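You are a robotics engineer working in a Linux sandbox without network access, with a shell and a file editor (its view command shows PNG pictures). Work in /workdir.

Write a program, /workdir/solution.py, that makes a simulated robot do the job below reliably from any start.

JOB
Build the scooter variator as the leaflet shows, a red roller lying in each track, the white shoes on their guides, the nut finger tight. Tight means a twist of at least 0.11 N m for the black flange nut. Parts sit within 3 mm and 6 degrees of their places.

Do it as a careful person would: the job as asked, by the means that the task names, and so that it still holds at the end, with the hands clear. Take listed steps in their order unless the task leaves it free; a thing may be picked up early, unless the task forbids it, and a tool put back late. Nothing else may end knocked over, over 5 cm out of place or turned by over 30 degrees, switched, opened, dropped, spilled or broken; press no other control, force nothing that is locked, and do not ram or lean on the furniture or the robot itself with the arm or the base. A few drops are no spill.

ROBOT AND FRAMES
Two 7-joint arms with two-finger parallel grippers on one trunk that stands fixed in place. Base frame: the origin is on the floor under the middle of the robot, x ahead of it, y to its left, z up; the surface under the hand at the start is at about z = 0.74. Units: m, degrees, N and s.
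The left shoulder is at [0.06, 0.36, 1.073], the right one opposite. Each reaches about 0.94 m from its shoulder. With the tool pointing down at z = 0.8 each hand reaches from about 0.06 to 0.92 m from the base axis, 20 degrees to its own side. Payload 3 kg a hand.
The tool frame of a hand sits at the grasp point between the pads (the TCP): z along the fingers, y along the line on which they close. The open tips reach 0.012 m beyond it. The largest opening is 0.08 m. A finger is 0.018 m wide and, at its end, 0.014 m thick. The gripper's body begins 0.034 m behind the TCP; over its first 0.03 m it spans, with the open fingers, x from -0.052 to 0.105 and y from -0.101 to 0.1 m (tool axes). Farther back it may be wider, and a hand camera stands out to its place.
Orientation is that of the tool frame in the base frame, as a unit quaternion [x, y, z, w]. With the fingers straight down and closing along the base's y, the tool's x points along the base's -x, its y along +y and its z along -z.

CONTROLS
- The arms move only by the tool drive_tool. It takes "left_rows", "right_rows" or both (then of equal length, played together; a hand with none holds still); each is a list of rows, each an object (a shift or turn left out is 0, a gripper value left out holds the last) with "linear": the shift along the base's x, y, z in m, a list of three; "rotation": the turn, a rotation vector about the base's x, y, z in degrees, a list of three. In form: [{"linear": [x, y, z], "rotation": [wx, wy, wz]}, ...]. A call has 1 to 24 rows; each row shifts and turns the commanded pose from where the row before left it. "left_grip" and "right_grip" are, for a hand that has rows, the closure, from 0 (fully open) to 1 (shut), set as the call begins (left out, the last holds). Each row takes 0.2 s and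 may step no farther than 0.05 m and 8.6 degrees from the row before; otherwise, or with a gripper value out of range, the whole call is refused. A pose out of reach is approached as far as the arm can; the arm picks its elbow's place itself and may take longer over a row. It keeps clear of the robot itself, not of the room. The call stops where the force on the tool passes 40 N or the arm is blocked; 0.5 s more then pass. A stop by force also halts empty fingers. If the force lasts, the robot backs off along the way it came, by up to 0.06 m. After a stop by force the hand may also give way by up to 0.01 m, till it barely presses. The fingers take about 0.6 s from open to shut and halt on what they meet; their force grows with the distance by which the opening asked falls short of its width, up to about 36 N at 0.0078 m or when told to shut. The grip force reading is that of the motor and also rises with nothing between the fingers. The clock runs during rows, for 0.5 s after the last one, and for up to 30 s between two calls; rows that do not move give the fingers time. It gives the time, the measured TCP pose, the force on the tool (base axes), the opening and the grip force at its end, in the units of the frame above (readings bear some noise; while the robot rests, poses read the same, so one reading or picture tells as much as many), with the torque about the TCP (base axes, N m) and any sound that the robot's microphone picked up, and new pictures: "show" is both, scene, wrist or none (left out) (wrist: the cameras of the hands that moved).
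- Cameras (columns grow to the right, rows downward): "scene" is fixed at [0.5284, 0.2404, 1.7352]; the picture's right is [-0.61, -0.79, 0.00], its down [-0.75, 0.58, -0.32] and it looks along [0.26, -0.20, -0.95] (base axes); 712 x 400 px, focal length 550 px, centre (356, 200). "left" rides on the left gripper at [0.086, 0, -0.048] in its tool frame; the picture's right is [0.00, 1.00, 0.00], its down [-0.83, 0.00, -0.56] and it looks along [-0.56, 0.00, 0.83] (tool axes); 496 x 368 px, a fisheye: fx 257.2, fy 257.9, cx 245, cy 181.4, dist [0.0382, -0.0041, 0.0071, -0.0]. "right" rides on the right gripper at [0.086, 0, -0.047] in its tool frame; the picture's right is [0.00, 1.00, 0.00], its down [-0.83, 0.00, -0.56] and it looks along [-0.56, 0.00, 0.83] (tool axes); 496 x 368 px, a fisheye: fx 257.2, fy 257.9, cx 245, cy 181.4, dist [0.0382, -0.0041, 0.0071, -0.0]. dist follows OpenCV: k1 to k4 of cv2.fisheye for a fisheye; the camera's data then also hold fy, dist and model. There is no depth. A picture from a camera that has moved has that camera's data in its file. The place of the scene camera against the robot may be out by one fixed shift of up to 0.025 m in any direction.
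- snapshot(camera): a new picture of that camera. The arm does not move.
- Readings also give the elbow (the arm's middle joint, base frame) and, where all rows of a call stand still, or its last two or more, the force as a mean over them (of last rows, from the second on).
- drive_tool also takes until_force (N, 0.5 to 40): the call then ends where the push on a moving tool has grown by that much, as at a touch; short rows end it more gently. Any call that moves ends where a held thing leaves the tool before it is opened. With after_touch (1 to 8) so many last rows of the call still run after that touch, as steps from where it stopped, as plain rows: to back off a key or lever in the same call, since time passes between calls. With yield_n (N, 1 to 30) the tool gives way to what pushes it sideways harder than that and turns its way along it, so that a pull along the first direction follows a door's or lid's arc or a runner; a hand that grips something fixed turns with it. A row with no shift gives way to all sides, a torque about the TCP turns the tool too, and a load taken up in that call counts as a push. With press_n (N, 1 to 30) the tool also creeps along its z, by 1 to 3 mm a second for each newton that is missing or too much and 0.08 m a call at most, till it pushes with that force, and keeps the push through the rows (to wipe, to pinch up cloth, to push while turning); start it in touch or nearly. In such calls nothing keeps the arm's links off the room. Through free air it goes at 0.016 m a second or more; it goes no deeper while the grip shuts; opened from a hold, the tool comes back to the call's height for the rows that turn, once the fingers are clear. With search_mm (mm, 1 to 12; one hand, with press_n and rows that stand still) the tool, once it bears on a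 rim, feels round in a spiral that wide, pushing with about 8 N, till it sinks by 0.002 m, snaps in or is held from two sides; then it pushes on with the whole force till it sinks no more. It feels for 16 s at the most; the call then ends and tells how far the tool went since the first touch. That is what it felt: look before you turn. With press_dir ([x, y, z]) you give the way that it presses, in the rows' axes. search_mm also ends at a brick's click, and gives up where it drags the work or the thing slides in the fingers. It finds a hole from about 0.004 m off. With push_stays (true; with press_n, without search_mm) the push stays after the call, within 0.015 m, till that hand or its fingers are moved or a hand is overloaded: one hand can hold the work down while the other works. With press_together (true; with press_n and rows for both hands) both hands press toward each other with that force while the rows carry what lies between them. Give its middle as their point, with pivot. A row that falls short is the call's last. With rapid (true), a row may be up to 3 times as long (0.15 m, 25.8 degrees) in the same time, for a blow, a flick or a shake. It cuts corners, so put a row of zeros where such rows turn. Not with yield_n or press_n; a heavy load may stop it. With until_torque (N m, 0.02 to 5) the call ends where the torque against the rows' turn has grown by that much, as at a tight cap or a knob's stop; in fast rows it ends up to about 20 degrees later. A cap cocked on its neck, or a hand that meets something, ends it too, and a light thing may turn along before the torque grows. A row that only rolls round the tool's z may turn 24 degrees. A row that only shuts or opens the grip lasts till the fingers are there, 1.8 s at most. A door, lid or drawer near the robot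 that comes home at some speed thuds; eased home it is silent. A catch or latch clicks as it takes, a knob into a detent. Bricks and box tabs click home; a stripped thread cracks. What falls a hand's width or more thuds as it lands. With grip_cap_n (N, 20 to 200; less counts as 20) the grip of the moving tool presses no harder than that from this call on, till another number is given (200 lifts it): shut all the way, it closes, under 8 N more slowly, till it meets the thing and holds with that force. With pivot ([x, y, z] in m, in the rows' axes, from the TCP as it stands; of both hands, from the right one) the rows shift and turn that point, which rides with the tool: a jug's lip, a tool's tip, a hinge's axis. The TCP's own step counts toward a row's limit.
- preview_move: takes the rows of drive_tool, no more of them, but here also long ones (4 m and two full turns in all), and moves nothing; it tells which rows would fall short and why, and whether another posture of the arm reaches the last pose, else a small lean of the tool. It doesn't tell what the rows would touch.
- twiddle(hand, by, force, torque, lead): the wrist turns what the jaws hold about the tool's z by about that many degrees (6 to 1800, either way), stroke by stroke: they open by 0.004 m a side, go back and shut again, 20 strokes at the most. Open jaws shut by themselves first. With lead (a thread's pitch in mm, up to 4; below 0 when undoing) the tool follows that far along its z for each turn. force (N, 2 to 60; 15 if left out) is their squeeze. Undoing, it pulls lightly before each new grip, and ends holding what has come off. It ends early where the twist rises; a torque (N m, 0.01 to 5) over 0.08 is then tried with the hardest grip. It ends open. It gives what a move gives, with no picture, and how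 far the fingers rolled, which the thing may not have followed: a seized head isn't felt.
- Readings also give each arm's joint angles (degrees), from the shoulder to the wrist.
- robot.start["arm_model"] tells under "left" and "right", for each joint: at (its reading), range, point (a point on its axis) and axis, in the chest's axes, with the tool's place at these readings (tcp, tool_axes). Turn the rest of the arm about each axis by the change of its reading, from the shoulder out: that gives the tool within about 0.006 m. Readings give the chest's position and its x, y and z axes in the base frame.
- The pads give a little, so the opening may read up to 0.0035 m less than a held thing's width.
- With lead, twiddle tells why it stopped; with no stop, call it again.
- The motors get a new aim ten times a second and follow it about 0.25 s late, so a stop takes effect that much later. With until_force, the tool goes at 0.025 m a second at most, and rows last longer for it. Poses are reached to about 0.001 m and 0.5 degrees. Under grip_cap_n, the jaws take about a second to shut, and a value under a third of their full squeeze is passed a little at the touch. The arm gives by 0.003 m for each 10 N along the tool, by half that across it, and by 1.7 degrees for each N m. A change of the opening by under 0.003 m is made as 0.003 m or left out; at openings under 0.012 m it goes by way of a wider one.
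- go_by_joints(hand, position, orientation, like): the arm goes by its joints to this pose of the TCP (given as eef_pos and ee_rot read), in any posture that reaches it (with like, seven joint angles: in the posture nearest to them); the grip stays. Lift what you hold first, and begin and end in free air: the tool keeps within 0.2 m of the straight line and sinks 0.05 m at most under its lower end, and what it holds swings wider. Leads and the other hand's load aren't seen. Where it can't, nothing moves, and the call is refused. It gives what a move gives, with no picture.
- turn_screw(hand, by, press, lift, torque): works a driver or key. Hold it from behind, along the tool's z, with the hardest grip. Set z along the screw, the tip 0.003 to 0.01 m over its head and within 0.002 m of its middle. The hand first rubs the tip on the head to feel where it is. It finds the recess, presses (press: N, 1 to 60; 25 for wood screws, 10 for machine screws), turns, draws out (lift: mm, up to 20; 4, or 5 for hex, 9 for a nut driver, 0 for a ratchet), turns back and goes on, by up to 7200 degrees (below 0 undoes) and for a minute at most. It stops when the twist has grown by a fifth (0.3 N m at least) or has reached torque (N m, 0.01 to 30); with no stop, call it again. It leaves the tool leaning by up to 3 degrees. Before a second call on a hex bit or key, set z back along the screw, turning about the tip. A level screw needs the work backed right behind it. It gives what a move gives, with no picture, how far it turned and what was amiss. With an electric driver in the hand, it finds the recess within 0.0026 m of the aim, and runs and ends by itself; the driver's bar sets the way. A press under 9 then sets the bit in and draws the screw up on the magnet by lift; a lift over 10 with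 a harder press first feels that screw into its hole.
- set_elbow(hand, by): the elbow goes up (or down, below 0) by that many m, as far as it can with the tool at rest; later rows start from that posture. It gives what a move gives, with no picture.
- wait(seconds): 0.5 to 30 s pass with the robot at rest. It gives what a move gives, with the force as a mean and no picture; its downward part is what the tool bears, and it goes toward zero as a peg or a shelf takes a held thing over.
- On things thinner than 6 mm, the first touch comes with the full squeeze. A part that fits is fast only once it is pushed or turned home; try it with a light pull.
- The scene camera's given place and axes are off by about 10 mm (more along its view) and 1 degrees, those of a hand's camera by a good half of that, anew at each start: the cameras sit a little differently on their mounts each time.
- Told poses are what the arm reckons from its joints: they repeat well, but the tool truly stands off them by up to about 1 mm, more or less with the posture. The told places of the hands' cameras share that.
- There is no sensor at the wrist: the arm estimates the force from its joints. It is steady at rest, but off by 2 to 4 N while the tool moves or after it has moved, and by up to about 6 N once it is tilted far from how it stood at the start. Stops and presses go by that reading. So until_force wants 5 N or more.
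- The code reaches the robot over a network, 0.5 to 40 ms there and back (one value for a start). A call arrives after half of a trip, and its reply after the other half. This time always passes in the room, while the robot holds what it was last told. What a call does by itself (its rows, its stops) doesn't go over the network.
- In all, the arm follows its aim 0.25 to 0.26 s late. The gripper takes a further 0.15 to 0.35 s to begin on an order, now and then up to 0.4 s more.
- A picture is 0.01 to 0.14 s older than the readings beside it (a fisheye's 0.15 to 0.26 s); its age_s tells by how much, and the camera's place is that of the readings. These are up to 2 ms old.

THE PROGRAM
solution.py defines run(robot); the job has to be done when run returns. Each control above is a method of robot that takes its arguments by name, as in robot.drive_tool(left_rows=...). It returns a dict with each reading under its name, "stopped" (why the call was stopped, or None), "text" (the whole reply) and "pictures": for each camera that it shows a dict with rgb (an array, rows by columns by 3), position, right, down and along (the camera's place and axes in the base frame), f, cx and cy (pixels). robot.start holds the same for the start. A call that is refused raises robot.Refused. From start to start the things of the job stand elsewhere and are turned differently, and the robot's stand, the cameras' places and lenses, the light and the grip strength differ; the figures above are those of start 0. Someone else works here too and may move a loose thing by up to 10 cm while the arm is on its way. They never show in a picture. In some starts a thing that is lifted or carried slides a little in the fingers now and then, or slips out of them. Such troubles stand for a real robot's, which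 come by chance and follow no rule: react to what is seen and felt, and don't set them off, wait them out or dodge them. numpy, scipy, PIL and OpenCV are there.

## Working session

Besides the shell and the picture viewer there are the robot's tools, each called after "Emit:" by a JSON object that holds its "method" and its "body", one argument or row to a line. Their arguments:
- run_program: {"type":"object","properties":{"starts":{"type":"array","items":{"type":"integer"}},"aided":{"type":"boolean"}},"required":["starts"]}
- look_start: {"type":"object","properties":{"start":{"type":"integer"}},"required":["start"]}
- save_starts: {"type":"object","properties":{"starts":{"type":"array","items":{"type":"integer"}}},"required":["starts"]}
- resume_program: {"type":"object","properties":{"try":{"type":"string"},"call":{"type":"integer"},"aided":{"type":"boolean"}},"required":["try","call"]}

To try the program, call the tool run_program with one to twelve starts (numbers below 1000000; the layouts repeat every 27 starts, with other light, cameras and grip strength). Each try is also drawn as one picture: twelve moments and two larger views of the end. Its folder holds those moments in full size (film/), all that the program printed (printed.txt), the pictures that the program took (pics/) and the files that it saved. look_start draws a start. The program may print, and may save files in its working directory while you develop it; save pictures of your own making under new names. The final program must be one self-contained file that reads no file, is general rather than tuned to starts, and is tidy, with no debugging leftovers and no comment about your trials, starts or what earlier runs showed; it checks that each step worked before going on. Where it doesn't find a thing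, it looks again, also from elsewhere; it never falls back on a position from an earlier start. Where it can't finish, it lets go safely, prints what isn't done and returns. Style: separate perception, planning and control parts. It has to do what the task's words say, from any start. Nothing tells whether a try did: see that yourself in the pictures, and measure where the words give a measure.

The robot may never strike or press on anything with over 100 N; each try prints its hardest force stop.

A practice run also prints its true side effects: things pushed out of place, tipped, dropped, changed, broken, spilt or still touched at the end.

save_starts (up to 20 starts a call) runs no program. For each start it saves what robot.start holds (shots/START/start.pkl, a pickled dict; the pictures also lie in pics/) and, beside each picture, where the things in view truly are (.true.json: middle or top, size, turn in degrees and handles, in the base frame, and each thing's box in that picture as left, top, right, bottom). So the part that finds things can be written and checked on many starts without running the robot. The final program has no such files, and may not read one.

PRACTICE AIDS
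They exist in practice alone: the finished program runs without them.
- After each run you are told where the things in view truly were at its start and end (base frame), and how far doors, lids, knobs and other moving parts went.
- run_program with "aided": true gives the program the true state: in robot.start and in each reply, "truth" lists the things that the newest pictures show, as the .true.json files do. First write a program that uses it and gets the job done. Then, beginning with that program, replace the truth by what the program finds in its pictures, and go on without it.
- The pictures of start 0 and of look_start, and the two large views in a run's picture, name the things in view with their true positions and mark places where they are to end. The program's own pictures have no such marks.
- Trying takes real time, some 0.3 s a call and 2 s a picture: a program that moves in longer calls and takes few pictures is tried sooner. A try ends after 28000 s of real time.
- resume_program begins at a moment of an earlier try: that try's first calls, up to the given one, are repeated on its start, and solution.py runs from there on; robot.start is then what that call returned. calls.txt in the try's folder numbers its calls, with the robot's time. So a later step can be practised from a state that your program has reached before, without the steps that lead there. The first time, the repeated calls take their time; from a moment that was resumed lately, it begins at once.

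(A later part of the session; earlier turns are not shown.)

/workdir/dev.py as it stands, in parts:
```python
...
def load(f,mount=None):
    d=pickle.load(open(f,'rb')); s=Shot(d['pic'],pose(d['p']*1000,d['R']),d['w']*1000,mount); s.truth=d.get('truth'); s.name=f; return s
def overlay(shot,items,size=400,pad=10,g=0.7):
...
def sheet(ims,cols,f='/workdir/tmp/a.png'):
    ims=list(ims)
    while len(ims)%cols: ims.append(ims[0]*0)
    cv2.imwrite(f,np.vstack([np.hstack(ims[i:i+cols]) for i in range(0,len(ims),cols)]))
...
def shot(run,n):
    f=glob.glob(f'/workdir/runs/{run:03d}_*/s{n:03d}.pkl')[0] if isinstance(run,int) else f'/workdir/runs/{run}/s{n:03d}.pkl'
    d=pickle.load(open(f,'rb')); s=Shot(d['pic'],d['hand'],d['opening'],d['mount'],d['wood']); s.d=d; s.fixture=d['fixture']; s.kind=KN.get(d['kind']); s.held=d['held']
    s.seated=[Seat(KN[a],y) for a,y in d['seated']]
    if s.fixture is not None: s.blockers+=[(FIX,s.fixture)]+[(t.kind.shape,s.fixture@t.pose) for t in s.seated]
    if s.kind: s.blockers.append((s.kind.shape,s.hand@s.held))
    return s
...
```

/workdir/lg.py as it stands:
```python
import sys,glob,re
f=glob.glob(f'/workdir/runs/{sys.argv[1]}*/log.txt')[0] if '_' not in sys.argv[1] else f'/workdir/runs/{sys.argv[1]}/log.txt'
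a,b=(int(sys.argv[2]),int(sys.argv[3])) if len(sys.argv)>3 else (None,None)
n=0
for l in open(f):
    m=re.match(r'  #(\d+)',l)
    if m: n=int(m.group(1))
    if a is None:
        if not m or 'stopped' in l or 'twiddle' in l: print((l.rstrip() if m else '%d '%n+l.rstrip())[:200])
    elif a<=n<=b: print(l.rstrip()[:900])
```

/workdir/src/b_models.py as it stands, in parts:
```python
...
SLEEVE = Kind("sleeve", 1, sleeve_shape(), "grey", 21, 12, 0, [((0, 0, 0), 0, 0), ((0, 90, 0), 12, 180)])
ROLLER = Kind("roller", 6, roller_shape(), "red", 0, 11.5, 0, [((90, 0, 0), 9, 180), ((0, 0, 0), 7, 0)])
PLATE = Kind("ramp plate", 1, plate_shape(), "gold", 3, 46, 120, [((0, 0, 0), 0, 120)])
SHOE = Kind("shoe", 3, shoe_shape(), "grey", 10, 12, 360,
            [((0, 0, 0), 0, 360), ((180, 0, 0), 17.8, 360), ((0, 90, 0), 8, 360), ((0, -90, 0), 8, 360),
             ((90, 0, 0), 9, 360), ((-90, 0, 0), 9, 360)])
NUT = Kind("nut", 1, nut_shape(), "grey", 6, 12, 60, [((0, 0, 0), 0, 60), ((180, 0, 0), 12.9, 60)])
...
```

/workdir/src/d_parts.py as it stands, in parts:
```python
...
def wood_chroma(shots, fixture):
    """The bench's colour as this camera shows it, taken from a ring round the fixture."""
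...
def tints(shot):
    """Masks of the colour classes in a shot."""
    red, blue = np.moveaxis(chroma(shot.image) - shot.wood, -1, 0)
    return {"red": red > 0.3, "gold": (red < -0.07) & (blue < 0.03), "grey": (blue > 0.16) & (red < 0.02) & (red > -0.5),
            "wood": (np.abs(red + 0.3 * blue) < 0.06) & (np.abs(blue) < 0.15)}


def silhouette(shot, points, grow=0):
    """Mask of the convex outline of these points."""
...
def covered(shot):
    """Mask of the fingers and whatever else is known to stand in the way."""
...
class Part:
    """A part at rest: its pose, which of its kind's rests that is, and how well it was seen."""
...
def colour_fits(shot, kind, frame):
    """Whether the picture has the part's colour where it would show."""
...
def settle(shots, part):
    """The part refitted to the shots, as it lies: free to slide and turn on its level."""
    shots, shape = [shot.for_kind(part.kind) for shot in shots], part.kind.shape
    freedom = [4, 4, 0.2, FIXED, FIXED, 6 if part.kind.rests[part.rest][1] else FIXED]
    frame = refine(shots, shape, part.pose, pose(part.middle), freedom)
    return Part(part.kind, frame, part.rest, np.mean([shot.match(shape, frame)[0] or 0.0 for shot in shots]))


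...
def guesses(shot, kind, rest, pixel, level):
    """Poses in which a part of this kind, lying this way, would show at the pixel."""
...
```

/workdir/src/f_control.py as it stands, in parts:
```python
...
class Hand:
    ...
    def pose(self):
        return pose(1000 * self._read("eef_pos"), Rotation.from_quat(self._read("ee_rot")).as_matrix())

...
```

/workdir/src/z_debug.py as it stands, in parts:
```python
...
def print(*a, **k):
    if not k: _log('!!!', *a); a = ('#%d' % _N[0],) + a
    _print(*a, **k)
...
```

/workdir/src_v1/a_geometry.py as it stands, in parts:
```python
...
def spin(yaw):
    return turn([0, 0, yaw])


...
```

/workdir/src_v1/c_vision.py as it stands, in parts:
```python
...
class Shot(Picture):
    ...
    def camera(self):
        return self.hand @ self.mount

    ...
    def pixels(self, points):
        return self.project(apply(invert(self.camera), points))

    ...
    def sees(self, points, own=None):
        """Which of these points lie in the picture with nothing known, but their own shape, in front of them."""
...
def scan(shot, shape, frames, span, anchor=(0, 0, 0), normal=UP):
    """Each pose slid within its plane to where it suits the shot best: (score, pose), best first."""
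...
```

```bash
cd /workdir; python lg.py 016_start2 36 70 | cut -c1-200; python lg.py 016_start1 | cut -c1-170
```

```text
  #36 r 3 | 500.8 -419.7 1002.3 F 1.2 4.3 -2.7 w80.1
  #37 l 21 left_grip=0.55 | 681.4 -116.0 887.4 F -1.6 -1.6 0.1 w36.1
  #38 l 1 show=wrist | 681.6 -115.6 887.5 F -1.5 -1.5 0.1 w36.1
  #39 l 3 | 682.3 -123.0 824.6 F -1.3 -0.1 1.1 w36.1
  #40 l 1 show=wrist | 682.4 -123.0 824.8 F -1.4 -0.1 1.0 w36.1
 seen sleeve 0 683.1 -128.6 761.0 0.69 true -0.1 0.6 0.0 yaw -104
  #41 l 2 | 683.0 -125.2 806.1 F -1.3 -0.9 0.3 w36.1
  #42 l 6 til_force=8 | 683.6 -128.2 783.6 F 0.2 1.2 -0.4 w36.1
  #43 l 4 left_grip=1.0 | 683.6 -128.2 783.9 F -1.1 -0.2 0.3 w23.1
  #44 l 2 | 682.8 -128.7 801.9 F 0.2 -1.0 -0.5 w23.1
  #45 l 16 | 743.2 -17.9 864.7 F -0.1 1.4 -0.2 w0.0 stopped in row 9 (left hand): the held thing left the tool; the commanded pose is now the
!!! Setback: the sleeve slipped out of the fingers.
=== recover sleeve 0 call 45 clock 97.8
  #46 l 3 left_grip=0.7 | 743.1 -18.0 864.4 F 1.1 1.7 0.8 w23.9
  #47 l 2 | 741.5 -16.2 894.5 F 0.4 -0.1 -0.2 w23.9
  #48 l 20 left_grip=0.0 | 710.1 -40.9 876.4 F 0.8 -0.4 0.6 w80.1
  #49 l 1 show=wrist | 710.1 -40.9 876.4 F 0.8 -0.3 0.5 w80.1
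known: rol(856,329,757)0.72 rol(857,286,757)0.65 rol(754,381,749)0.74 rol(754,329,749)0.76 rol(854,379,757)0.66 rol(754,278,749)0.77 ram(828,-125,743)0.83 sho(744,-122,750)0.61 sho(768,-292,750)0.59 s
pick right sleeve 0 713.2 -259.2 761.0 yaw 0 tilt 0 cant 0 skew 0 off 0 stretch 579
  #50 l 24 | 497.9 419.6 1002.5 F -0.4 -0.9 1.5 w80.1
  #51 r 13 ight_grip=0.55 | 713.1 -258.9 887.0 F 1.3 3.5 -1.8 w36.7
  #52 r 1 show=wrist | 713.2 -258.9 887.0 F 1.4 3.6 -1.7 w36.7
  #53 r 3 | 713.4 -259.5 823.6 F 0.8 3.3 -4.4 w36.7
  #54 r 1 show=wrist | 713.4 -259.4 823.5 F 0.9 2.2 -4.5 w36.7
 seen nothing
!!! Setback: the sleeve is not as it was.
=== recover sleeve 0 call 54 clock 119.5
  #55 r 3 ight_grip=0.47 | 713.4 -259.4 823.6 F 0.8 2.2 -4.6 w42.6
  #56 r 2 | 712.9 -258.8 854.5 F 1.7 0.9 -2.3 w42.6
  #57 r 11 ight_grip=0.0 | 748.0 -290.4 883.5 F 2.9 3.1 -2.3 w79.8
  #58 r 1 show=wrist | 748.0 -290.6 883.4 F 2.8 3.2 -2.2 w79.8
known: rol(856,329,757)0.72 rol(857,286,757)0.65 rol(754,381,749)0.74 rol(754,329,749)0.76 rol(854,379,757)0.66 rol(754,278,749)0.77 ram(828,-125,743)0.83 sho(744,-122,750)0.61 sho(768,-292,750)0.59 s
pick right sleeve 0 712.5 -260.0 761.0 yaw 0 tilt 0 cant 0 skew 0 off 0 stretch 578
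  #59 r 11 ight_grip=0.55 | 712.4 -258.7 886.9 F 0.7 4.9 -1.6 w36.4
  #60 r 1 show=wrist | 712.4 -258.8 886.6 F 0.8 4.9 -1.7 w36.4
  #61 r 3 | 712.4 -260.4 823.7 F 1.5 2.4 -1.0 w36.4
  #62 r 1 show=wrist | 712.5 -260.4 823.9 F 1.6 2.4 -1.0 w36.4
 seen nothing
!!! Setback: the sleeve is not as it was.
=== recover sleeve 0 call 62 clock 133.0
  #63 r 3 ight_grip=0.47 | 712.5 -260.4 823.9 F 1.6 2.5 -1.0 w42.4
  #64 r 2 | 712.3 -260.1 853.7 F 0.8 4.0 -0.9 w42.4
  #65 r 11 ight_grip=0.0 | 746.4 -290.6 883.8 F 0.2 2.1 -3.5 w80.1
  #66 r 1 show=wrist | 746.5 -290.8 883.9 F 0.3 2.0 -3.5 w80.1
known: rol(856,329,757)0.72 rol(857,286,757)0.65 rol(754,381,749)0.74 rol(754,329,749)0.76 rol(854,379,757)0.66 rol(754,278,749)0.77 ram(828,-125,743)0.83 sho(744,-122,750)0.61 sho(768,-292,750)0.59 s
pick right sleeve 0 711.6 -259.6 761.0 yaw 0 tilt 0 cant 0 skew 0 off 0 stretch 578
  #67 r 11 ight_grip=0.55 | 711.7 -258.7 887.3 F 1.4 1.5 -2.8 w35.9
  #68 r 1 show=wrist | 711.7 -259.0 887.3 F 1.4 1.5 -2.8 w35.9
  #69 r 3 | 712.4 -259.7 823.3 F 0.2 3.7 -2.9 w35.9
  #70 r 1 show=wrist | 712.4 -259.7 823.7 F 0.2 3.8 -2.8 w35.9
 seen nothing
!!! Setback: the sleeve is not as it was.
Traceback (most recent call last):
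  File "solution.py", line 1737, in run
    job.run()
    ~~~~~~~^^
  File "solution.py", line 1642, in run
    self.fit(seat)
    ~~~~~~~~^^^^^^
  File "solution.py", line 1680, in new
    r = old(*a, **k)
  File "solution.py", line 1634, in fit
    raise Setback(f"the {seat.kind.name} could not be fitted")
<run_path>.Setback: the sleeve could not be fitted

end; real time 73
34 known: rol(757,353,751)0.75 rol(854,332,759)0.72 rol(857,280,751)0.74 rol(754,331,751)0.78 rol(763,305,751)0.80 rol(851,381,759)0.70 ram(900,-121,745)0.61 sle(766,-119
34 === fit sleeve 0 call 34 clock 74.1
34 pick right sleeve 0 766.5 -119.3 762.8 yaw 0 tilt 0 cant 0 skew 0 off 0 stretch 664
39  seen sleeve 0 764.6 -119.8 762.8 0.71 true 2.4 -0.2 -1.8 yaw -127
  #46 r 9 til_force=6 | 657.7 -34.9 783.1 F -0.3 -0.1 -0.4 w23.4 stopped in row 9 (right hand): the force on the tool changed by as much as was asked; the
48 pick left sleeve 0 657.2 -34.8 762.8 yaw 0 tilt 0 cant 0 skew 0 off 0 stretch 633
53  seen sleeve 0 658.7 -34.4 762.8 0.69 true 0.3 -0.6 -1.8 yaw -127
59  in hand -0.4 -0.0 -0.0 / 0.0 0.2 0.0 0.72 true -0.4 -0.6 -2.5 yaw -127
59  fixture 0.3 -0.2 -0.1 / 0.0 0.0 0.0 0.84
61  in hand -0.0 -0.0 -0.0 / 0.0 0.1 0.0 0.62 true 0.4 -0.5 -1.8 yaw -127
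61  fixture 0.3 -0.5 0.0 / 0.1 0.1 0.0 0.88
68  fixture 0.3 -0.3 0.1 / 0.0 0.1 0.0 0.82
68  check sleeve 0 1 True 0.61 -0.4 0.1 -0.4 / -0.0 -0.3 -0.0 true 0.3 -1.3 -1.4 yaw -127
70  fixture -0.1 -0.1 0.1 / 0.1 -0.1 -0.0 0.84
70  check sleeve 0 1 True 0.91 0.4 0.3 0.1 / -0.2 0.2 0.0 true -0.7 -1.5 -1.9 yaw -127
70 === fit roller 30 call 70 clock 137.7
70 pick left roller 0 762.5 304.6 750.8 yaw 268 tilt 0 cant 0 skew 0 off 4 stretch 626
74  seen roller 0 763.0 305.7 758.8 0.85 true 0.0 -1.7 -1.8 yaw -90
80  in hand -0.3 -0.1 0.0 / -0.0 -0.0 -0.1 0.86 true 0.5 -1.4 -2.2 yaw -149
80  fixture -0.4 -0.3 -0.0 / 0.1 -0.2 -0.0 0.79
82  in hand -0.4 -0.0 -0.0 / -0.0 0.0 0.0 0.88 true -0.1 -1.1 -1.8 yaw -149
82  fixture -0.5 -0.3 -0.0 / 0.1 -0.2 0.0 0.83
88  fixture -0.2 -0.3 0.1 / 0.1 -0.2 -0.0 0.81
88  check roller 30 1 True 0.70 0.1 0.3 -0.2 / -0.0 -0.0 0.2 true -0.8 -1.5 -1.6 yaw -150
88 === fit roller 90 call 88 clock 165.9
88 pick left roller 0 850.7 381.4 758.8 yaw 267 tilt 0 cant -3 skew 0 off 4 stretch 699
92  seen roller 0 851.0 381.7 758.8 0.81 true 0.0 -1.7 -1.8 yaw -90
98  in hand -0.3 -0.1 0.0 / 0.0 -0.0 -0.1 0.84 true -0.4 -1.3 -1.8 yaw -53
98  fixture -0.2 -0.7 -0.3 / 0.1 -0.1 -0.0 0.82
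100  in hand -0.1 -0.1 0.0 / 0.0 -0.0 -0.1 0.86 true 0.2 -0.4 -1.3 yaw -53
100  fixture -0.3 -0.9 -0.2 / 0.1 -0.1 -0.0 0.82
106  fixture -0.2 -0.7 -0.3 / 0.1 -0.1 -0.0 0.82
106  check roller 90 1 True 0.58 -0.1 0.2 -0.2 / 0.0 -0.0 -0.0 true -0.1 -1.4 -1.6 yaw -90
106 === fit roller 150 call 106 clock 194.2
106 pick left roller 0 854.2 331.6 758.8 yaw 274 tilt 0 cant -6 skew 0 off 4 stretch 694
110  seen roller 0 854.3 331.5 758.9 0.77 true 0.7 -1.5 -1.9 yaw -90
116  in hand -1.2 0.0 -0.0 / -0.0 0.0 0.1 0.88 true -0.9 0.2 -0.4 yaw -30
116  fixture 0.3 -0.7 -0.2 / 0.1 0.0 -0.0 0.82
118  in hand -0.2 -0.0 -0.0 / -0.0 -0.0 -0.0 0.90 true -0.9 -0.4 -0.6 yaw -30
118  fixture 0.2 -0.7 -0.0 / 0.1 -0.0 -0.0 0.83
125  fixture 0.1 -0.5 -0.2 / 0.1 0.0 -0.0 0.80
125  check roller 150 1 True 0.72 -0.1 -0.2 -0.2 / -0.0 0.0 0.5 true -0.6 -0.9 -1.7 yaw -30
125 === fit roller 210 call 125 clock 222.3
125 pick left roller 0 854.6 281.7 758.8 yaw 268 tilt 0 cant -6 skew 0 off 4 stretch 697
129  seen roller 0 854.7 281.6 758.8 0.80 true 0.3 -1.6 -1.8 yaw -90
135  in hand -0.1 -0.1 -0.0 / 0.0 0.0 -0.1 0.82 true -0.1 -1.3 -1.9 yaw 31
135  fixture 0.3 0.2 0.0 / 0.0 0.0 0.4 0.81
137  in hand 0.0 -0.0 0.0 / 0.0 -0.0 -0.1 0.82 true 0.2 -0.9 -1.9 yaw 31
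137  fixture 0.3 -0.2 0.2 / 0.0 0.0 -0.0 0.82
143  fixture 0.4 -0.2 0.0 / -0.0 0.0 0.0 0.78
143  check roller 210 1 True 0.63 -0.0 0.1 -0.2 / -0.0 -0.0 -0.4 true -0.7 -1.3 -1.6 yaw 29
143 === fit roller 270 call 143 clock 249.9
143 pick left roller 0 758.7 351.9 758.8 yaw 267 tilt 0 cant 0 skew 0 off -4 stretch 619
147  seen roller 0 758.2 352.6 758.8 0.85 true 0.8 -1.6 -1.8 yaw 90
154  in hand -0.0 -0.0 -4.3 / -0.0 -0.0 0.0 0.36 true 0.5 -1.5 -5.7 yaw 89
154 !!! Setback: the roller has shifted in the fingers.
154 === recover roller 270 call 154 clock 270.9
  #157 l 9 til_force=6 | 769.4 194.9 760.2 F 1.4 -2.7 2.1 w13.0 stopped in row 8 (left hand): the force on the tool changed by as much as was asked; the c
161 known: rol(754,331,751)0.78 ram(900,-121,745)0.61 sho(691,-109,752)0.66 sho(720,-228,752)0.66 sho(654,-206,752)0.65 sle(783,-204,763)0.43 rol(769,189,751)1.00
161 pick left roller 0 753.9 331.4 750.8 yaw 273 tilt 0 cant 0 skew 0 off -4 stretch 615
165  seen roller 0 754.4 331.5 758.8 0.85 true 0.6 -1.5 -1.8 yaw -90
171  in hand -4.1 0.0 -1.1 / 0.0 -0.4 -0.0 0.38 true 0.3 2.1 -3.1 yaw -91
171 !!! Setback: the roller has shifted in the fingers.
171 === recover roller 270 call 171 clock 337.3
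  #174 l 10 til_force=6 | 609.7 33.3 760.1 F 1.0 -0.6 2.3 w13.0 stopped in row 9 (left hand): the force on the tool changed by as much as was asked; the c
178 known: ram(900,-121,745)0.61 sho(691,-109,752)0.66 sho(720,-228,752)0.66 sho(654,-206,752)0.65 sle(783,-204,763)0.43 rol(769,189,751)1.00 rol(609,29,751)1.00
178 pick left roller 0 769.2 189.2 750.8 yaw 270 tilt 0 cant 0 skew 0 off -4 stretch 649
182  seen roller 0 768.7 189.6 750.8 0.86 true 0.3 -1.6 -1.8 yaw 90
188  in hand -2.0 -0.0 -4.5 / -0.0 -0.1 0.0 0.35 true 0.3 0.5 -5.1 yaw 89
188 !!! Setback: the roller has shifted in the fingers.
188 === recover roller 270 call 188 clock 401.0
195 known: ram(900,-121,745)0.61 sho(691,-109,752)0.66 sho(720,-228,752)0.66 sho(654,-206,752)0.65 sle(783,-204,763)0.43 rol(609,29,751)1.00 rol(769,189,751)1.00
195 pick left roller 0 609.2 29.2 750.8 yaw 270 tilt 0 cant 0 skew 0 off -4 stretch 561
199  seen roller 0 609.0 28.5 750.8 0.87 true -0.0 -1.5 -1.8 yaw -90
206  in hand -4.0 -0.0 -3.9 / -0.0 -0.2 0.0 0.32 true -0.3 1.2 -5.7 yaw -90
206 !!! Setback: the roller has shifted in the fingers.
206 Traceback (most recent call last):
206   File "solution.py", line 1737, in run
206     job.run()
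206     ~~~~~~~^^
206   File "solution.py", line 1642, in run
206     self.fit(seat)
206     ~~~~~~~~^^^^^^
206   File "solution.py", line 1680, in new
206     r = old(*a, **k)
206   File "solution.py", line 1634, in fit
206     raise Setback(f"the {seat.kind.name} could not be fitted")
206 <run_path>.Setback: the roller could not be fitted
206 
206 end; real time 645
```

```bash
cd /workdir; python - <<'E'
from dev import *
ims=[]
for r,n in (('016_start2',49),('016_start2',52),('016_start2',54),('016_start1',154),('016_start1',171),('016_start1',88)):
    s=shot(r,n); ims.append(np.ascontiguousarray(s.rgb[::-1,::-1,::-1]))
sheet(ims,3)
s=shot('016_start2',54); f=shot('016_start2',52)
fr=pose((712,-263,740),spin(-72)); p=settle([f,s],Part(NUT,fr)); print(p.middle,p.score)
masks,whole=tints(s),silhouette(s,p.points); inner=whole&~covered(s); around=silhouette(s,p.points,12)&masks['wood']&~inner
light=s.image/np.median(s.image[around],0); print(np.percentile(light[inner][:,0],[25,50,75]),np.mean(masks['grey'][inner]),s.wood)
E
```

```text
[ 712.18 -262.59  746.05] 0.7130224406719208
[0.14 0.28 0.49] 0.8568281938325991 [ 0.25 -0.35]
```

View /workdir/tmp/a.png

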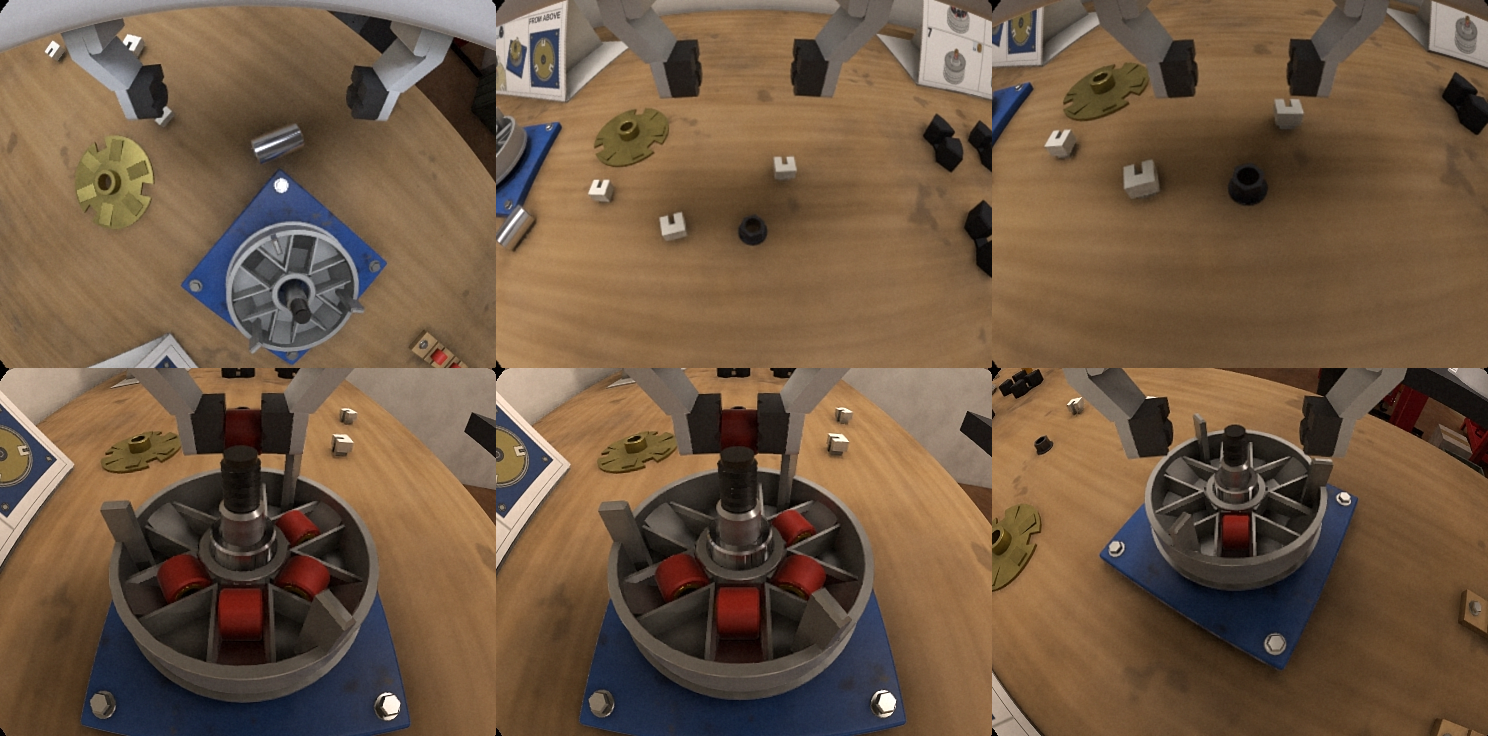

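```bash
cd /workdir; cat t8.py | head -40; grep known runs/016_start2/log.txt | head -2 | cut -c150-
```

```text
from dev import *
import sys
cals=pickle.load(open('tmp/cals.pkl','rb'))
NAME={'pulley sleeve':SLEEVE,'ramp plate':PLATE,'red roller weight':ROLLER,'white guide shoe':SHOE,'black flange nut':NUT}
ims=[]
for st in (1,2,4,6,10,12):
    t0=time.time()
    fx=cals[st,'L'][1]; B=Bench(fx); wood={}
    for side,ns in (('L',5),('R',4)):
        wood[side]=wood_chroma([load(f'runs/006_start{st}/{side}{k}.pkl',cals[st,side][0]) for k in range(ns)],fx)
    truth={}
    for n in ('SL0','SL1','SR0','SR1','SR2'):
        s=load(f'runs/006_start{st}/{n}.pkl',cals[st,n[1]][0]); s.wood=wood[n[1]]
        s.blockers+=[(FIX,fx)]
        B.observe(s)
        for t in s.truth: truth[tuple(t['centre'])]=t
    out=[]
    for p in B.parts:
        t=min(truth.values(),key=lambda t:gap(np.array(t['centre'])*1000,p.middle)); e=gap(np.array(t['centre'])*1000,p.middle)
        out.append('%s%s %.2f e%.1f%s'%(p.kind.name[:3],p.rest or '',p.score,e,'' if NAME.get(t['name']) is p.kind and e<7 else ' BAD(%d,%d)'%tuple(p.middle[:2])))
    print(st,len(B.parts),'%.0fs'%(time.time()-t0),'; '.join(sorted(out)))
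    H=B.heights(); im=np.stack([np.clip(H*3,0,255),B.wood*120,B.seen*100],-1).astype(np.uint8)[80:210][::-1,::-1]
    ims.append(cv2.resize(im,None,fx=2,fy=2,interpolation=0))
sheet(ims,2)
)0.83 sho(744,-122,750)0.61 sle(682,-127,761)0.68 sho(768,-292,750)0.59 sho(710,-200,750)0.59 sle(713,-259,761)0.47
)0.83 sho(744,-122,750)0.61 sho(768,-292,750)0.59 sho(710,-200,750)0.59 sle(713,-259,761)0.47 sho(712,-31,750)0.45
```

```bash
cd /workdir; cat > t14.py <<'E'
from dev import *
NAME={'pulley sleeve':SLEEVE,'ramp plate':PLATE,'red roller weight':ROLLER,'white guide shoe':SHOE,'black flange nut':NUT}
s=shot('016_start2',49)
t=[t for t in s.d['truth'] if 'sleeve' in t['name']][0]; print(t)
best=max((settle([s],Part(SLEEVE,f,1)) for sc,f in scan(s,SLEEVE.shape,guesses(s,SLEEVE,1,s.pixels(np.array([701,-25,752.])),740),15,SLEEVE.middle)[:3]),key=lambda p:p.score)
print(best.middle,best.yaw,best.score,colour_fits(s,SLEEVE,best.pose))
m=tints(s); im=np.stack([m['grey'],m['gold'],covered(s)],-1).astype(np.uint8)*200
a=overlay(s,[(SLEEVE.shape,best.pose)],368,25)
cv2.imwrite('tmp/a.png',np.hstack([a,im[::-1,::-1]]))
# colour statistics
cals=pickle.load(open('tmp/cals.pkl','rb')); shots=[]
for st in (1,2,4,6,10,12):
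    fx=cals[st,'L'][1]
    wood={side:wood_chroma([load(f'runs/006_start{st}/{side}{k}.pkl',cals[st,side][0]) for k in range(ns)],fx) for side,ns in (('L',5),('R',4))}
    for n in ('SL1','SR0','SR1','SR2'):
        s=load(f'runs/006_start{st}/{n}.pkl',cals[st,n[1]][0]); s.wood=wood[n[1]]; s.blockers+=[(FIX,fx)]; shots.append((s,s.truth,fx[2,3]))
st={}
for s,T,lv in shots:
    for t in T:
        k=NAME.get(t['name'])
        if k in (NUT,SHOE,SLEEVE):
            c=np.array(t['centre'])*1e3
            if not s.sees(c[None])[0] or 257/np.linalg.norm(c-s.camera[:3,3])<0.65: continue
            p=settle([s],Part(k,pose((c[0],c[1],lv),spin(t['yaw']+30*(k is NUT)))))
            masks,whole=tints(s),silhouette(s,p.points); inner=whole&~covered(s); around=silhouette(s,p.points,12)&masks['wood']&~inner
            if inner.sum()<20 or not around.any(): continue
            light=s.image/np.median(s.image[around],0)
            st.setdefault(k.name,[]).append([p.score,np.mean(masks['grey'][inner]),*np.percentile(light[inner][:,0],[15,40,75]),*np.percentile(light[inner][:,2],[50,70,95])])
for k,v in st.items(): print(k,len(v)); print(np.percentile(v,[0,10,50,90,100],axis=0))
E
python t14.py
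```

```text
{'name': 'pulley sleeve', 'centre': [0.701, -0.025, 0.752], 'size': [0.024, 0.024, 0.042], 'yaw': -117.0, 'tilt': 90, 'foot_top_z': [0.736, 0.769]}
[701.18 -24.84 752.  ] 147.06059679204796 0.5317210555076599 True
sleeve 17
[[0.55 0.23 0.28 0.62 0.78 0.66 0.85 1.15]
 [0.62 0.28 0.3  0.65 0.8  0.68 0.87 1.16]
 [0.69 0.35 0.46 0.71 0.84 0.81 0.94 1.39]
 [0.78 0.5  0.57 0.78 0.92 0.89 1.27 3.44]
 [0.81 0.84 0.77 0.9  2.   1.36 2.8  4.62]]
shoe 49
[[0.41 0.56 0.55 0.75 1.32 1.3  2.23 2.45]
 [0.52 0.67 0.6  0.82 1.46 1.61 2.4  2.66]
 [0.6  0.77 0.76 1.21 1.64 2.21 2.68 2.85]
 [0.68 0.93 1.05 1.46 1.76 2.6  2.91 3.08]
 [0.88 0.98 1.19 1.65 1.85 2.81 3.01 3.33]]
nut 17
[[0.43 0.64 0.12 0.24 0.42 0.39 0.53 0.8 ]
 [0.63 0.75 0.15 0.25 0.48 0.5  0.65 0.9 ]
 [0.74 0.83 0.31 0.45 0.65 0.8  1.02 1.22]
 [0.77 0.9  0.49 0.74 0.92 1.38 1.62 1.94]
 [0.83 0.92 0.5  0.87 0.97 1.53 1.79 2.03]]
```

View /workdir/tmp/a.png

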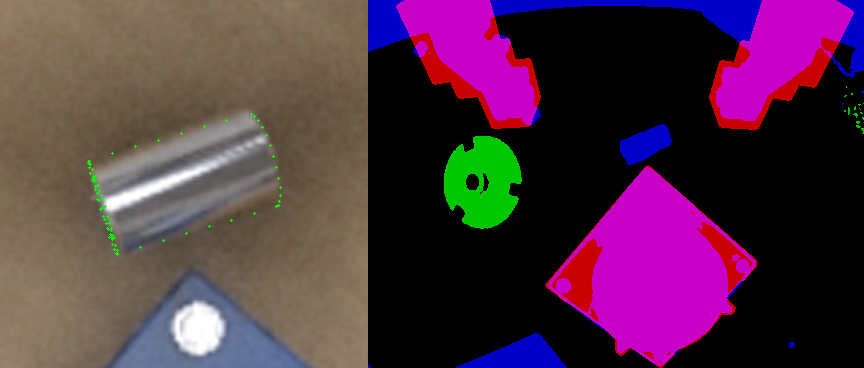

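```bash
cd /workdir; ls; wc -l src/*.py; cat build.py; ls runs
```

```text
__pycache__
build.py
cfg.txt
crop.py
dev.py
devlib.py
edge.py
fitfix.py
fitparts.py
geo.py
hook1.py
hook2.py
lg.py
mont.py
pics
runs
shots
show.py
solution.py
src
src_v1
start0
t1.py
t10.py
t11.py
t12.py
t13.py
t14.py
t2.py
t3.py
t4.py
t5.py
t6.py
t7.py
t8.py
t9.py
tmp
  157 src/a_geometry.py
  185 src/b_models.py
  273 src/c_vision.py
  294 src/d_parts.py
  304 src/e_plan.py
  114 src/f_control.py
  324 src/g_task.py
   88 src/z_debug.py
 1739 total
import glob,sys
s=''.join(open(f).read() for f in sorted(glob.glob('/workdir/src/[a-g]_*.py')))
if len(sys.argv)>1:
    open('/workdir/cfg.txt','w').write(sys.argv[1]); s+=open('/workdir/src/z_debug.py').read()
compile(s,'solution.py','exec'); open('/workdir/solution.py','w').write(s); print(len(s.splitlines()),'lines')
002_start1
003_start0
004_start0
005_start0
006_start1
006_start10
006_start12
006_start2
006_start4
006_start6
007_start0
008_start0
009_start0
010_start0
011_start0
012_start0
013_start0
014_start0
015_start0
016_start1
016_start2
```

```bash
cd /workdir; cat src/a_geometry.py src/b_models.py
```

```text
"""Builds the scooter variator: sleeve, six rollers, ramp plate, three guide shoes, flange nut.

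The right hand brings far parts within reach of the left hand, which does the assembly.
Lengths are in mm, angles in degrees, forces in N; a pose is a 4 x 4 matrix.
"""
import copy
import functools
import itertools

import cv2
import numpy as np
from numpy.lib.stride_tricks import sliding_window_view
from scipy.spatial.transform import Rotation

# ======================================================================================
# Geometry
# ======================================================================================

UP = np.array([0.0, 0.0, 1.0])


def pose(position=(0, 0, 0), rotation=None):
    result = np.eye(4)
    result[:3, 3] = position
    if rotation is not None:
        result[:3, :3] = rotation
    return result


def turn(vector):
    """Rotation matrix of a rotation vector."""
    return cv2.Rodrigues(np.radians(np.asarray(vector, float)))[0]


def turn_vector(rotation):
    return Rotation.from_matrix(rotation[:3, :3]).as_rotvec(degrees=True)


def spin(yaw):
    return turn([0, 0, yaw])


def heading(yaw):
    return spin(yaw)[:, 0]


def bearing(vector):
    return np.degrees(np.arctan2(vector[1], vector[0]))


def wrap(angle, period=360):
    return (angle + period / 2) % period - period / 2


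def angle_between(a, b):
    return np.degrees(np.arctan2(np.linalg.norm(np.cross(a, b)), np.dot(a, b)))


def turn_onto(a, b):
    """The shortest rotation that takes direction a to direction b."""
    axis = np.cross(a, b)
    return turn(axis / (np.linalg.norm(axis) + 1e-12) * angle_between(a, b))


def invert(frame):
    return pose(-frame[:3, 3] @ frame[:3, :3], frame[:3, :3].T)


def apply(frame, points):
    return np.asarray(points, float) @ frame[:3, :3].T + frame[:3, 3]


def shifted(frame, offset):
    return pose(frame[:3, 3] + offset, frame[:3, :3])


def nudged(frame, step):
    """The frame shifted by step[:3] and turned about its own origin by step[3:], in outer axes."""
    return pose(frame[:3, 3] + step[:3], turn(step[3:6]) @ frame[:3, :3])


def gap(a, b):
    """Level distance between two points."""
    return float(np.hypot(a[0] - b[0], a[1] - b[1]))


class Shape:
    """A rigid body: points along its edges, and the boxes and tubes that hide what lies behind."""

    def __init__(self):
        self.points = np.zeros((0, 3))
        self.tangents = np.zeros((0, 3))
        self.boxes, self.tubes, self.outlines = [], [], []

    def add(self, points, tangents):
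        self.points = np.vstack([self.points, points])
        self.tangents = np.vstack([self.tangents, tangents])

    def line(self, start, end, count, yaw=0):
        start, end = spin(yaw) @ start, spin(yaw) @ end
        along = (np.arange(count)[:, None] + 1) / (count + 1)
        self.add(start + (end - start) * along, np.tile((end - start) / np.linalg.norm(end - start), (count, 1)))

    def loop(self, corners, z, count):
        for a, b in zip(corners, corners[1:] + corners[:1]):
            self.line((*a, z), (*b, z), count)

    def arc(self, radius, z, count, first=0, last=360):
        a = np.radians(first + (last - first) * (np.arange(count) + 0.5) / count)
        self.add(np.c_[radius * np.cos(a), radius * np.sin(a), np.full(count, z)],
                 np.c_[-np.sin(a), np.cos(a), np.zeros(count)])

    def box(self, a, b, yaw=0):
        self.boxes.append((np.minimum(a, b), np.maximum(a, b), spin(yaw)))

    def tube(self, inner, outer, bottom, top, outline=0):
        self.tubes.append((inner, outer, bottom, top))
        if outline:
            self.outlines.append((outer, np.linspace(bottom, top, outline + 2)[1:-1]))

    def edges(self, eye):
        """Edge points and their tangents, with the outlines of round sides as seen from eye."""
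        points, tangents = [self.points], [self.tangents]
        for radius, heights in self.outlines:
            spread = np.degrees(np.arccos(min(1.0, radius / (gap(eye, (0, 0)) + 1e-9))))
            for side in (-1, 1):
                points.append(radius * heading(bearing(eye) + side * spread) + heights[:, None] * UP)
                tangents.append(np.tile(UP, (len(heights), 1)))
        return np.vstack(points), np.vstack(tangents)

    def solids(self):
        """The corner points of each box and tube."""
        for low, high, axes in self.boxes:
            yield np.array(list(itertools.product(*zip(low, high)))) @ axes.T
        for _, outer, bottom, top in self.tubes:
            yield np.array([outer * heading(yaw) + z * UP for yaw in range(0, 360, 15) for z in (bottom, top)])

    def hides(self, points, eye, skin=0.25):
        rays = eye - points + 1e-7
        rays /= np.linalg.norm(rays, axis=1, keepdims=True)
        hidden = np.zeros(len(points), bool)
        for low, high, axes in self.boxes:
            origin, ray = points @ axes, rays @ axes + 1e-12
            a, b = (low - origin) / ray, (high - origin) / ray
            hidden |= np.maximum(a, b).min(1) - np.maximum(np.minimum(a, b).max(1), 0) > skin
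        level = (rays[:, :2] ** 2).sum(1)
        closest = -(points[:, :2] * rays[:, :2]).sum(1) / level
        for inner, outer, bottom, top in self.tubes:
            a, b = (bottom - points[:, 2]) / rays[:, 2], (top - points[:, 2]) / rays[:, 2]
            enter, leave = np.maximum(np.minimum(a, b), 0), np.maximum(a, b)
            inside = []
            for radius in (outer - 0.02, inner):
                half = np.sqrt(np.maximum(closest ** 2 - ((points[:, :2] ** 2).sum(1) - radius ** 2) / level, 0))
                inside.append(np.maximum(np.minimum(closest + half, leave) - np.maximum(closest - half, enter), 0))
            hidden |= inside[0] - inside[1] > skin
        return hidden


# ======================================================================================
# Models of the fixture, the parts and the fingers
# ======================================================================================

TRACKS = (30, 90, 150, 210, 270, 330)
GUIDES = (0, 120, 240)
BASE_HALF, BASE_TOP = 69.9, 10.0
RIM_TOP, PLATE_TOP, GUIDE_TOP, SHAFT_TOP = 48.9, 57.0, 65.8, 82.0
FINGER_TIP = 12.0


def base_shape():
    shape = Shape()
    corners = [(BASE_HALF * a, BASE_HALF * b) for a, b in ((1, 1), (-1, 1), (-1, -1), (1, -1))]
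    shape.loop(corners, BASE_TOP, 16)
    shape.loop(corners, 0.5, 16)
    shape.box((-BASE_HALF, -BASE_HALF, 0), (BASE_HALF, BASE_HALF, BASE_TOP))
    shape.tube(47.55, 51.45, 20, RIM_TOP)
    shape.tube(0, 52, 15, 25)
    shape.arc(51.45, RIM_TOP, 70)
    shape.arc(47.55, RIM_TOP, 70)
    shape.tube(0, 7.5, 20, SHAFT_TOP - 3)
    return shape


def pulley_shape():
    shape = Shape()
    shape.tube(47.55, 51.45, 20, RIM_TOP)
    shape.arc(51.45, RIM_TOP, 70)
    shape.arc(47.55, RIM_TOP, 70)
    shape.tube(12.9, 16.9, 20, 45.1)
    shape.arc(16.9, 45.1, 30)
    shape.arc(12.9, 45.1, 30)
    shape.tube(0, 7.5, 43, 62, outline=4)
    shape.tube(0, 5.9, 62, SHAFT_TOP, outline=6)
    shape.arc(5.7, SHAFT_TOP, 12)
    for yaw, side in itertools.product(TRACKS, (-1, 1)):
        for y in (8.8, 10.6):
            shape.line((18, side * y, 41.7), (46, side * y, 41.7), 5, yaw)
        shape.box((15, side * 8.8, 20), (46, side * 10.6, 41.7), yaw)
    for yaw in GUIDES:
        shape.box((40, -2, 20), (51, 2, GUIDE_TOP), yaw)
        for y in (-2, 2):
            shape.line((40, y, GUIDE_TOP), (51, y, GUIDE_TOP), 4, yaw)
            for x in (40, 51):
                shape.line((x, y, RIM_TOP), (x, y, GUIDE_TOP), 5, yaw)
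    return shape


def fixture_shape(base_yaw):
    """Pulley and base as one, in the pulley's frame."""
    shape = pulley_shape()
    for yaw, z in itertools.product(base_yaw + np.arange(0, 360, 90), (0.5, BASE_TOP)):
        shape.line((BASE_HALF, -BASE_HALF, z), (BASE_HALF, BASE_HALF, z), 16, yaw)
    shape.box((-BASE_HALF, -BASE_HALF, 0), (BASE_HALF, BASE_HALF, BASE_TOP), base_yaw)
    for yaw in base_yaw + np.arange(0, 360, 90):
        shape.box((50, 50, 0), (66, 66, BASE_TOP + 7), yaw)
    shape.tube(0, 52, 15, 25)
    return shape


def sleeve_shape():
    shape = Shape()
    shape.tube(7.9, 11.9, 0.4, 41.6, outline=6)
    for z in (0.4, 41.6):
        shape.arc(11.9, z, 28)
        shape.arc(7.9, z, 24)
    return shape


def roller_shape():
    shape = Shape()
    shape.tube(0, 8.95, -6.85, 6.85, outline=7)
    for z in (-6.85, 6.85):
        shape.arc(8.95, z, 24)
        shape.arc(5.5, z, 8)
    return shape


def plate_shape():
    shape = Shape()
    for yaw in GUIDES:
        for z in (0, 3):
            shape.arc(46, z, 22, yaw + 9, yaw + 111)
            shape.line((34.1, -6.3, z), (34.1, 6.3, z), 5, yaw)
            for y in (-6.3, 6.3):
                shape.line((34.1, y, z), (45.5, y, z), 5, yaw)
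        for y in (-1, 1):
            shape.box((30, 6.3 * y, 0), (44, 14 * y, 3), yaw)
        for k in range(7):
            shape.box((20, -6.3, 0), (45.5, 6.3, 3), yaw + 18 + 14 * k)
    shape.tube(7.8, 34.1, 0, 3)
    shape.tube(7.8, 11.9, 3, 15, outline=4)
    shape.arc(11.9, 15, 20)
    shape.arc(7.8, 15, 20)
    shape.arc(11.9, 3, 20)
    return shape


def shoe_shape():
    shape = Shape()
    shape.loop([(8, 9), (-8, 9), (-8, -9), (8, -9), (8, -2.4), (-0.6, -2.4), (-0.6, 2.4), (8, 2.4)], 17.8, 5)
    for y in (-1, 1):
        shape.box((-8, 2.4 * y, 6.7), (8, 9 * y, 17.8))
        shape.box((-5.5, 2.4 * y, 0), (8, 5.7 * y, 6.7))
        shape.line((8, 2.4 * y, 0), (8, 2.4 * y, 17.8), 6)
        shape.line((-8, 9 * y, 6.7), (8, 9 * y, 6.7), 5)
        shape.line((-5.5, 5.7 * y, 0), (8, 5.7 * y, 0), 3)
        for x in (-8, 8):
            shape.line((x, 9 * y, 6.7), (x, 9 * y, 17.8), 4)
        for x in (-5.5, 8):
            shape.line((x, 5.7 * y, 0), (x, 5.7 * y, 6.7), 2)
    shape.line((-8, -9, 6.7), (-8, 9, 6.7), 5)
    shape.line((-5.5, -5.7, 0), (-5.5, 5.7, 0), 3)
    shape.box((-8, -9, 6.7), (-0.6, 9, 17.8))
    shape.box((-5.5, -5.7, 0), (-0.6, 5.7, 6.7))
    return shape


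def nut_shape():
    """The corners of the hexagon lie on the x axis, so that two flats face along y."""
    shape = Shape()
    corners = [tuple(9.76 * heading(yaw)[:2]) for yaw in range(0, 360, 60)]
    shape.loop(corners, 12.9, 5)
    shape.loop(corners, 1.8, 3)
    for corner in corners:
        shape.line((*corner, 1.8), (*corner, 12.9), 3)
    for yaw in (0, 60, 120):
        shape.box((-4.88, -8.45, 1), (4.88, 8.45, 12.9), yaw)
    shape.tube(0, 11.9, 0, 1.8)
    shape.arc(6.2, 12.9, 20)
    shape.arc(11.9, 1.8, 20)
    shape.arc(11.9, 0, 24)
    shape.arc(6.2, 0, 16)
    return shape


def pad_shape(opening):
    """The edges of both finger pads that the hand's own camera sees, in the tool frame."""
    shape = Shape()
    front, back, half = 10.2, -5.35, 8.5
    for side in (-1, 1):
        def corner(x, y, z):
            return x, side * (opening / 2 + y), z
        shape.line(corner(half, 1, front), corner(half, 9.4, front), 7)
        shape.line(corner(half, 9.4, front), corner(half, 9.5, back), 10)
        shape.line(corner(half, 8, back), corner(-half, 8, back), 6)
        shape.line(corner(-half, 1, back), corner(-half, 9, back), 6)
        shape.line(corner(half, 14.35, front), corner(half, 14.45, back), 6)
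    return shape


def finger_shape(opening):
    """Boxes that enclose both fingers, in the tool frame."""
    shape = Shape()
    for side in (-1, 1):
        for x, inner, outer, back, front in ((9.5, -0.4, 16, -6, 12.8), (10.5, 7, 24, -16, -5), (12, 12, 31, -45, -14)):
            shape.box((-x, side * (opening / 2 + inner), back), (x, side * (opening / 2 + outer), front))
    return shape


class Kind:
    """A kind of part.

    tint is its colour class, middle and radius its bounding sphere's middle and its largest
    level radius, period its symmetry about its own z (0: round). rests lists how it can lie on
    a level top, the usual way first: (turn vector, height of its origin, symmetry of the heading)."""

    def __init__(self, name, count, shape, tint, middle, radius, period, rests):
        self.name, self.count, self.shape, self.tint = name, count, shape, tint
        self.middle, self.radius, self.period = np.array([0, 0, middle], float), radius, period
        self.rests = [(pose((0, 0, height), turn(vector)), symmetry) for vector, height, symmetry in rests]


BASE, PULLEY = base_shape(), pulley_shape()
SLEEVE = Kind("sleeve", 1, sleeve_shape(), "grey", 21, 12, 0, [((0, 0, 0), 0, 0), ((0, 90, 0), 12, 180)])
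ROLLER = Kind("roller", 6, roller_shape(), "red", 0, 11.5, 0, [((90, 0, 0), 9, 180), ((0, 0, 0), 7, 0)])
PLATE = Kind("ramp plate", 1, plate_shape(), "gold", 3, 46, 120, [((0, 0, 0), 0, 120)])
SHOE = Kind("shoe", 3, shoe_shape(), "grey", 10, 12, 360,
            [((0, 0, 0), 0, 360), ((180, 0, 0), 17.8, 360), ((0, 90, 0), 8, 360), ((0, -90, 0), 8, 360),
             ((90, 0, 0), 9, 360), ((-90, 0, 0), 9, 360)])
NUT = Kind("nut", 1, nut_shape(), "grey", 6, 12, 60, [((0, 0, 0), 0, 60), ((180, 0, 0), 12.9, 60)])
KINDS = (SLEEVE, ROLLER, PLATE, SHOE, NUT)
RACK_TOP = 8.0
```

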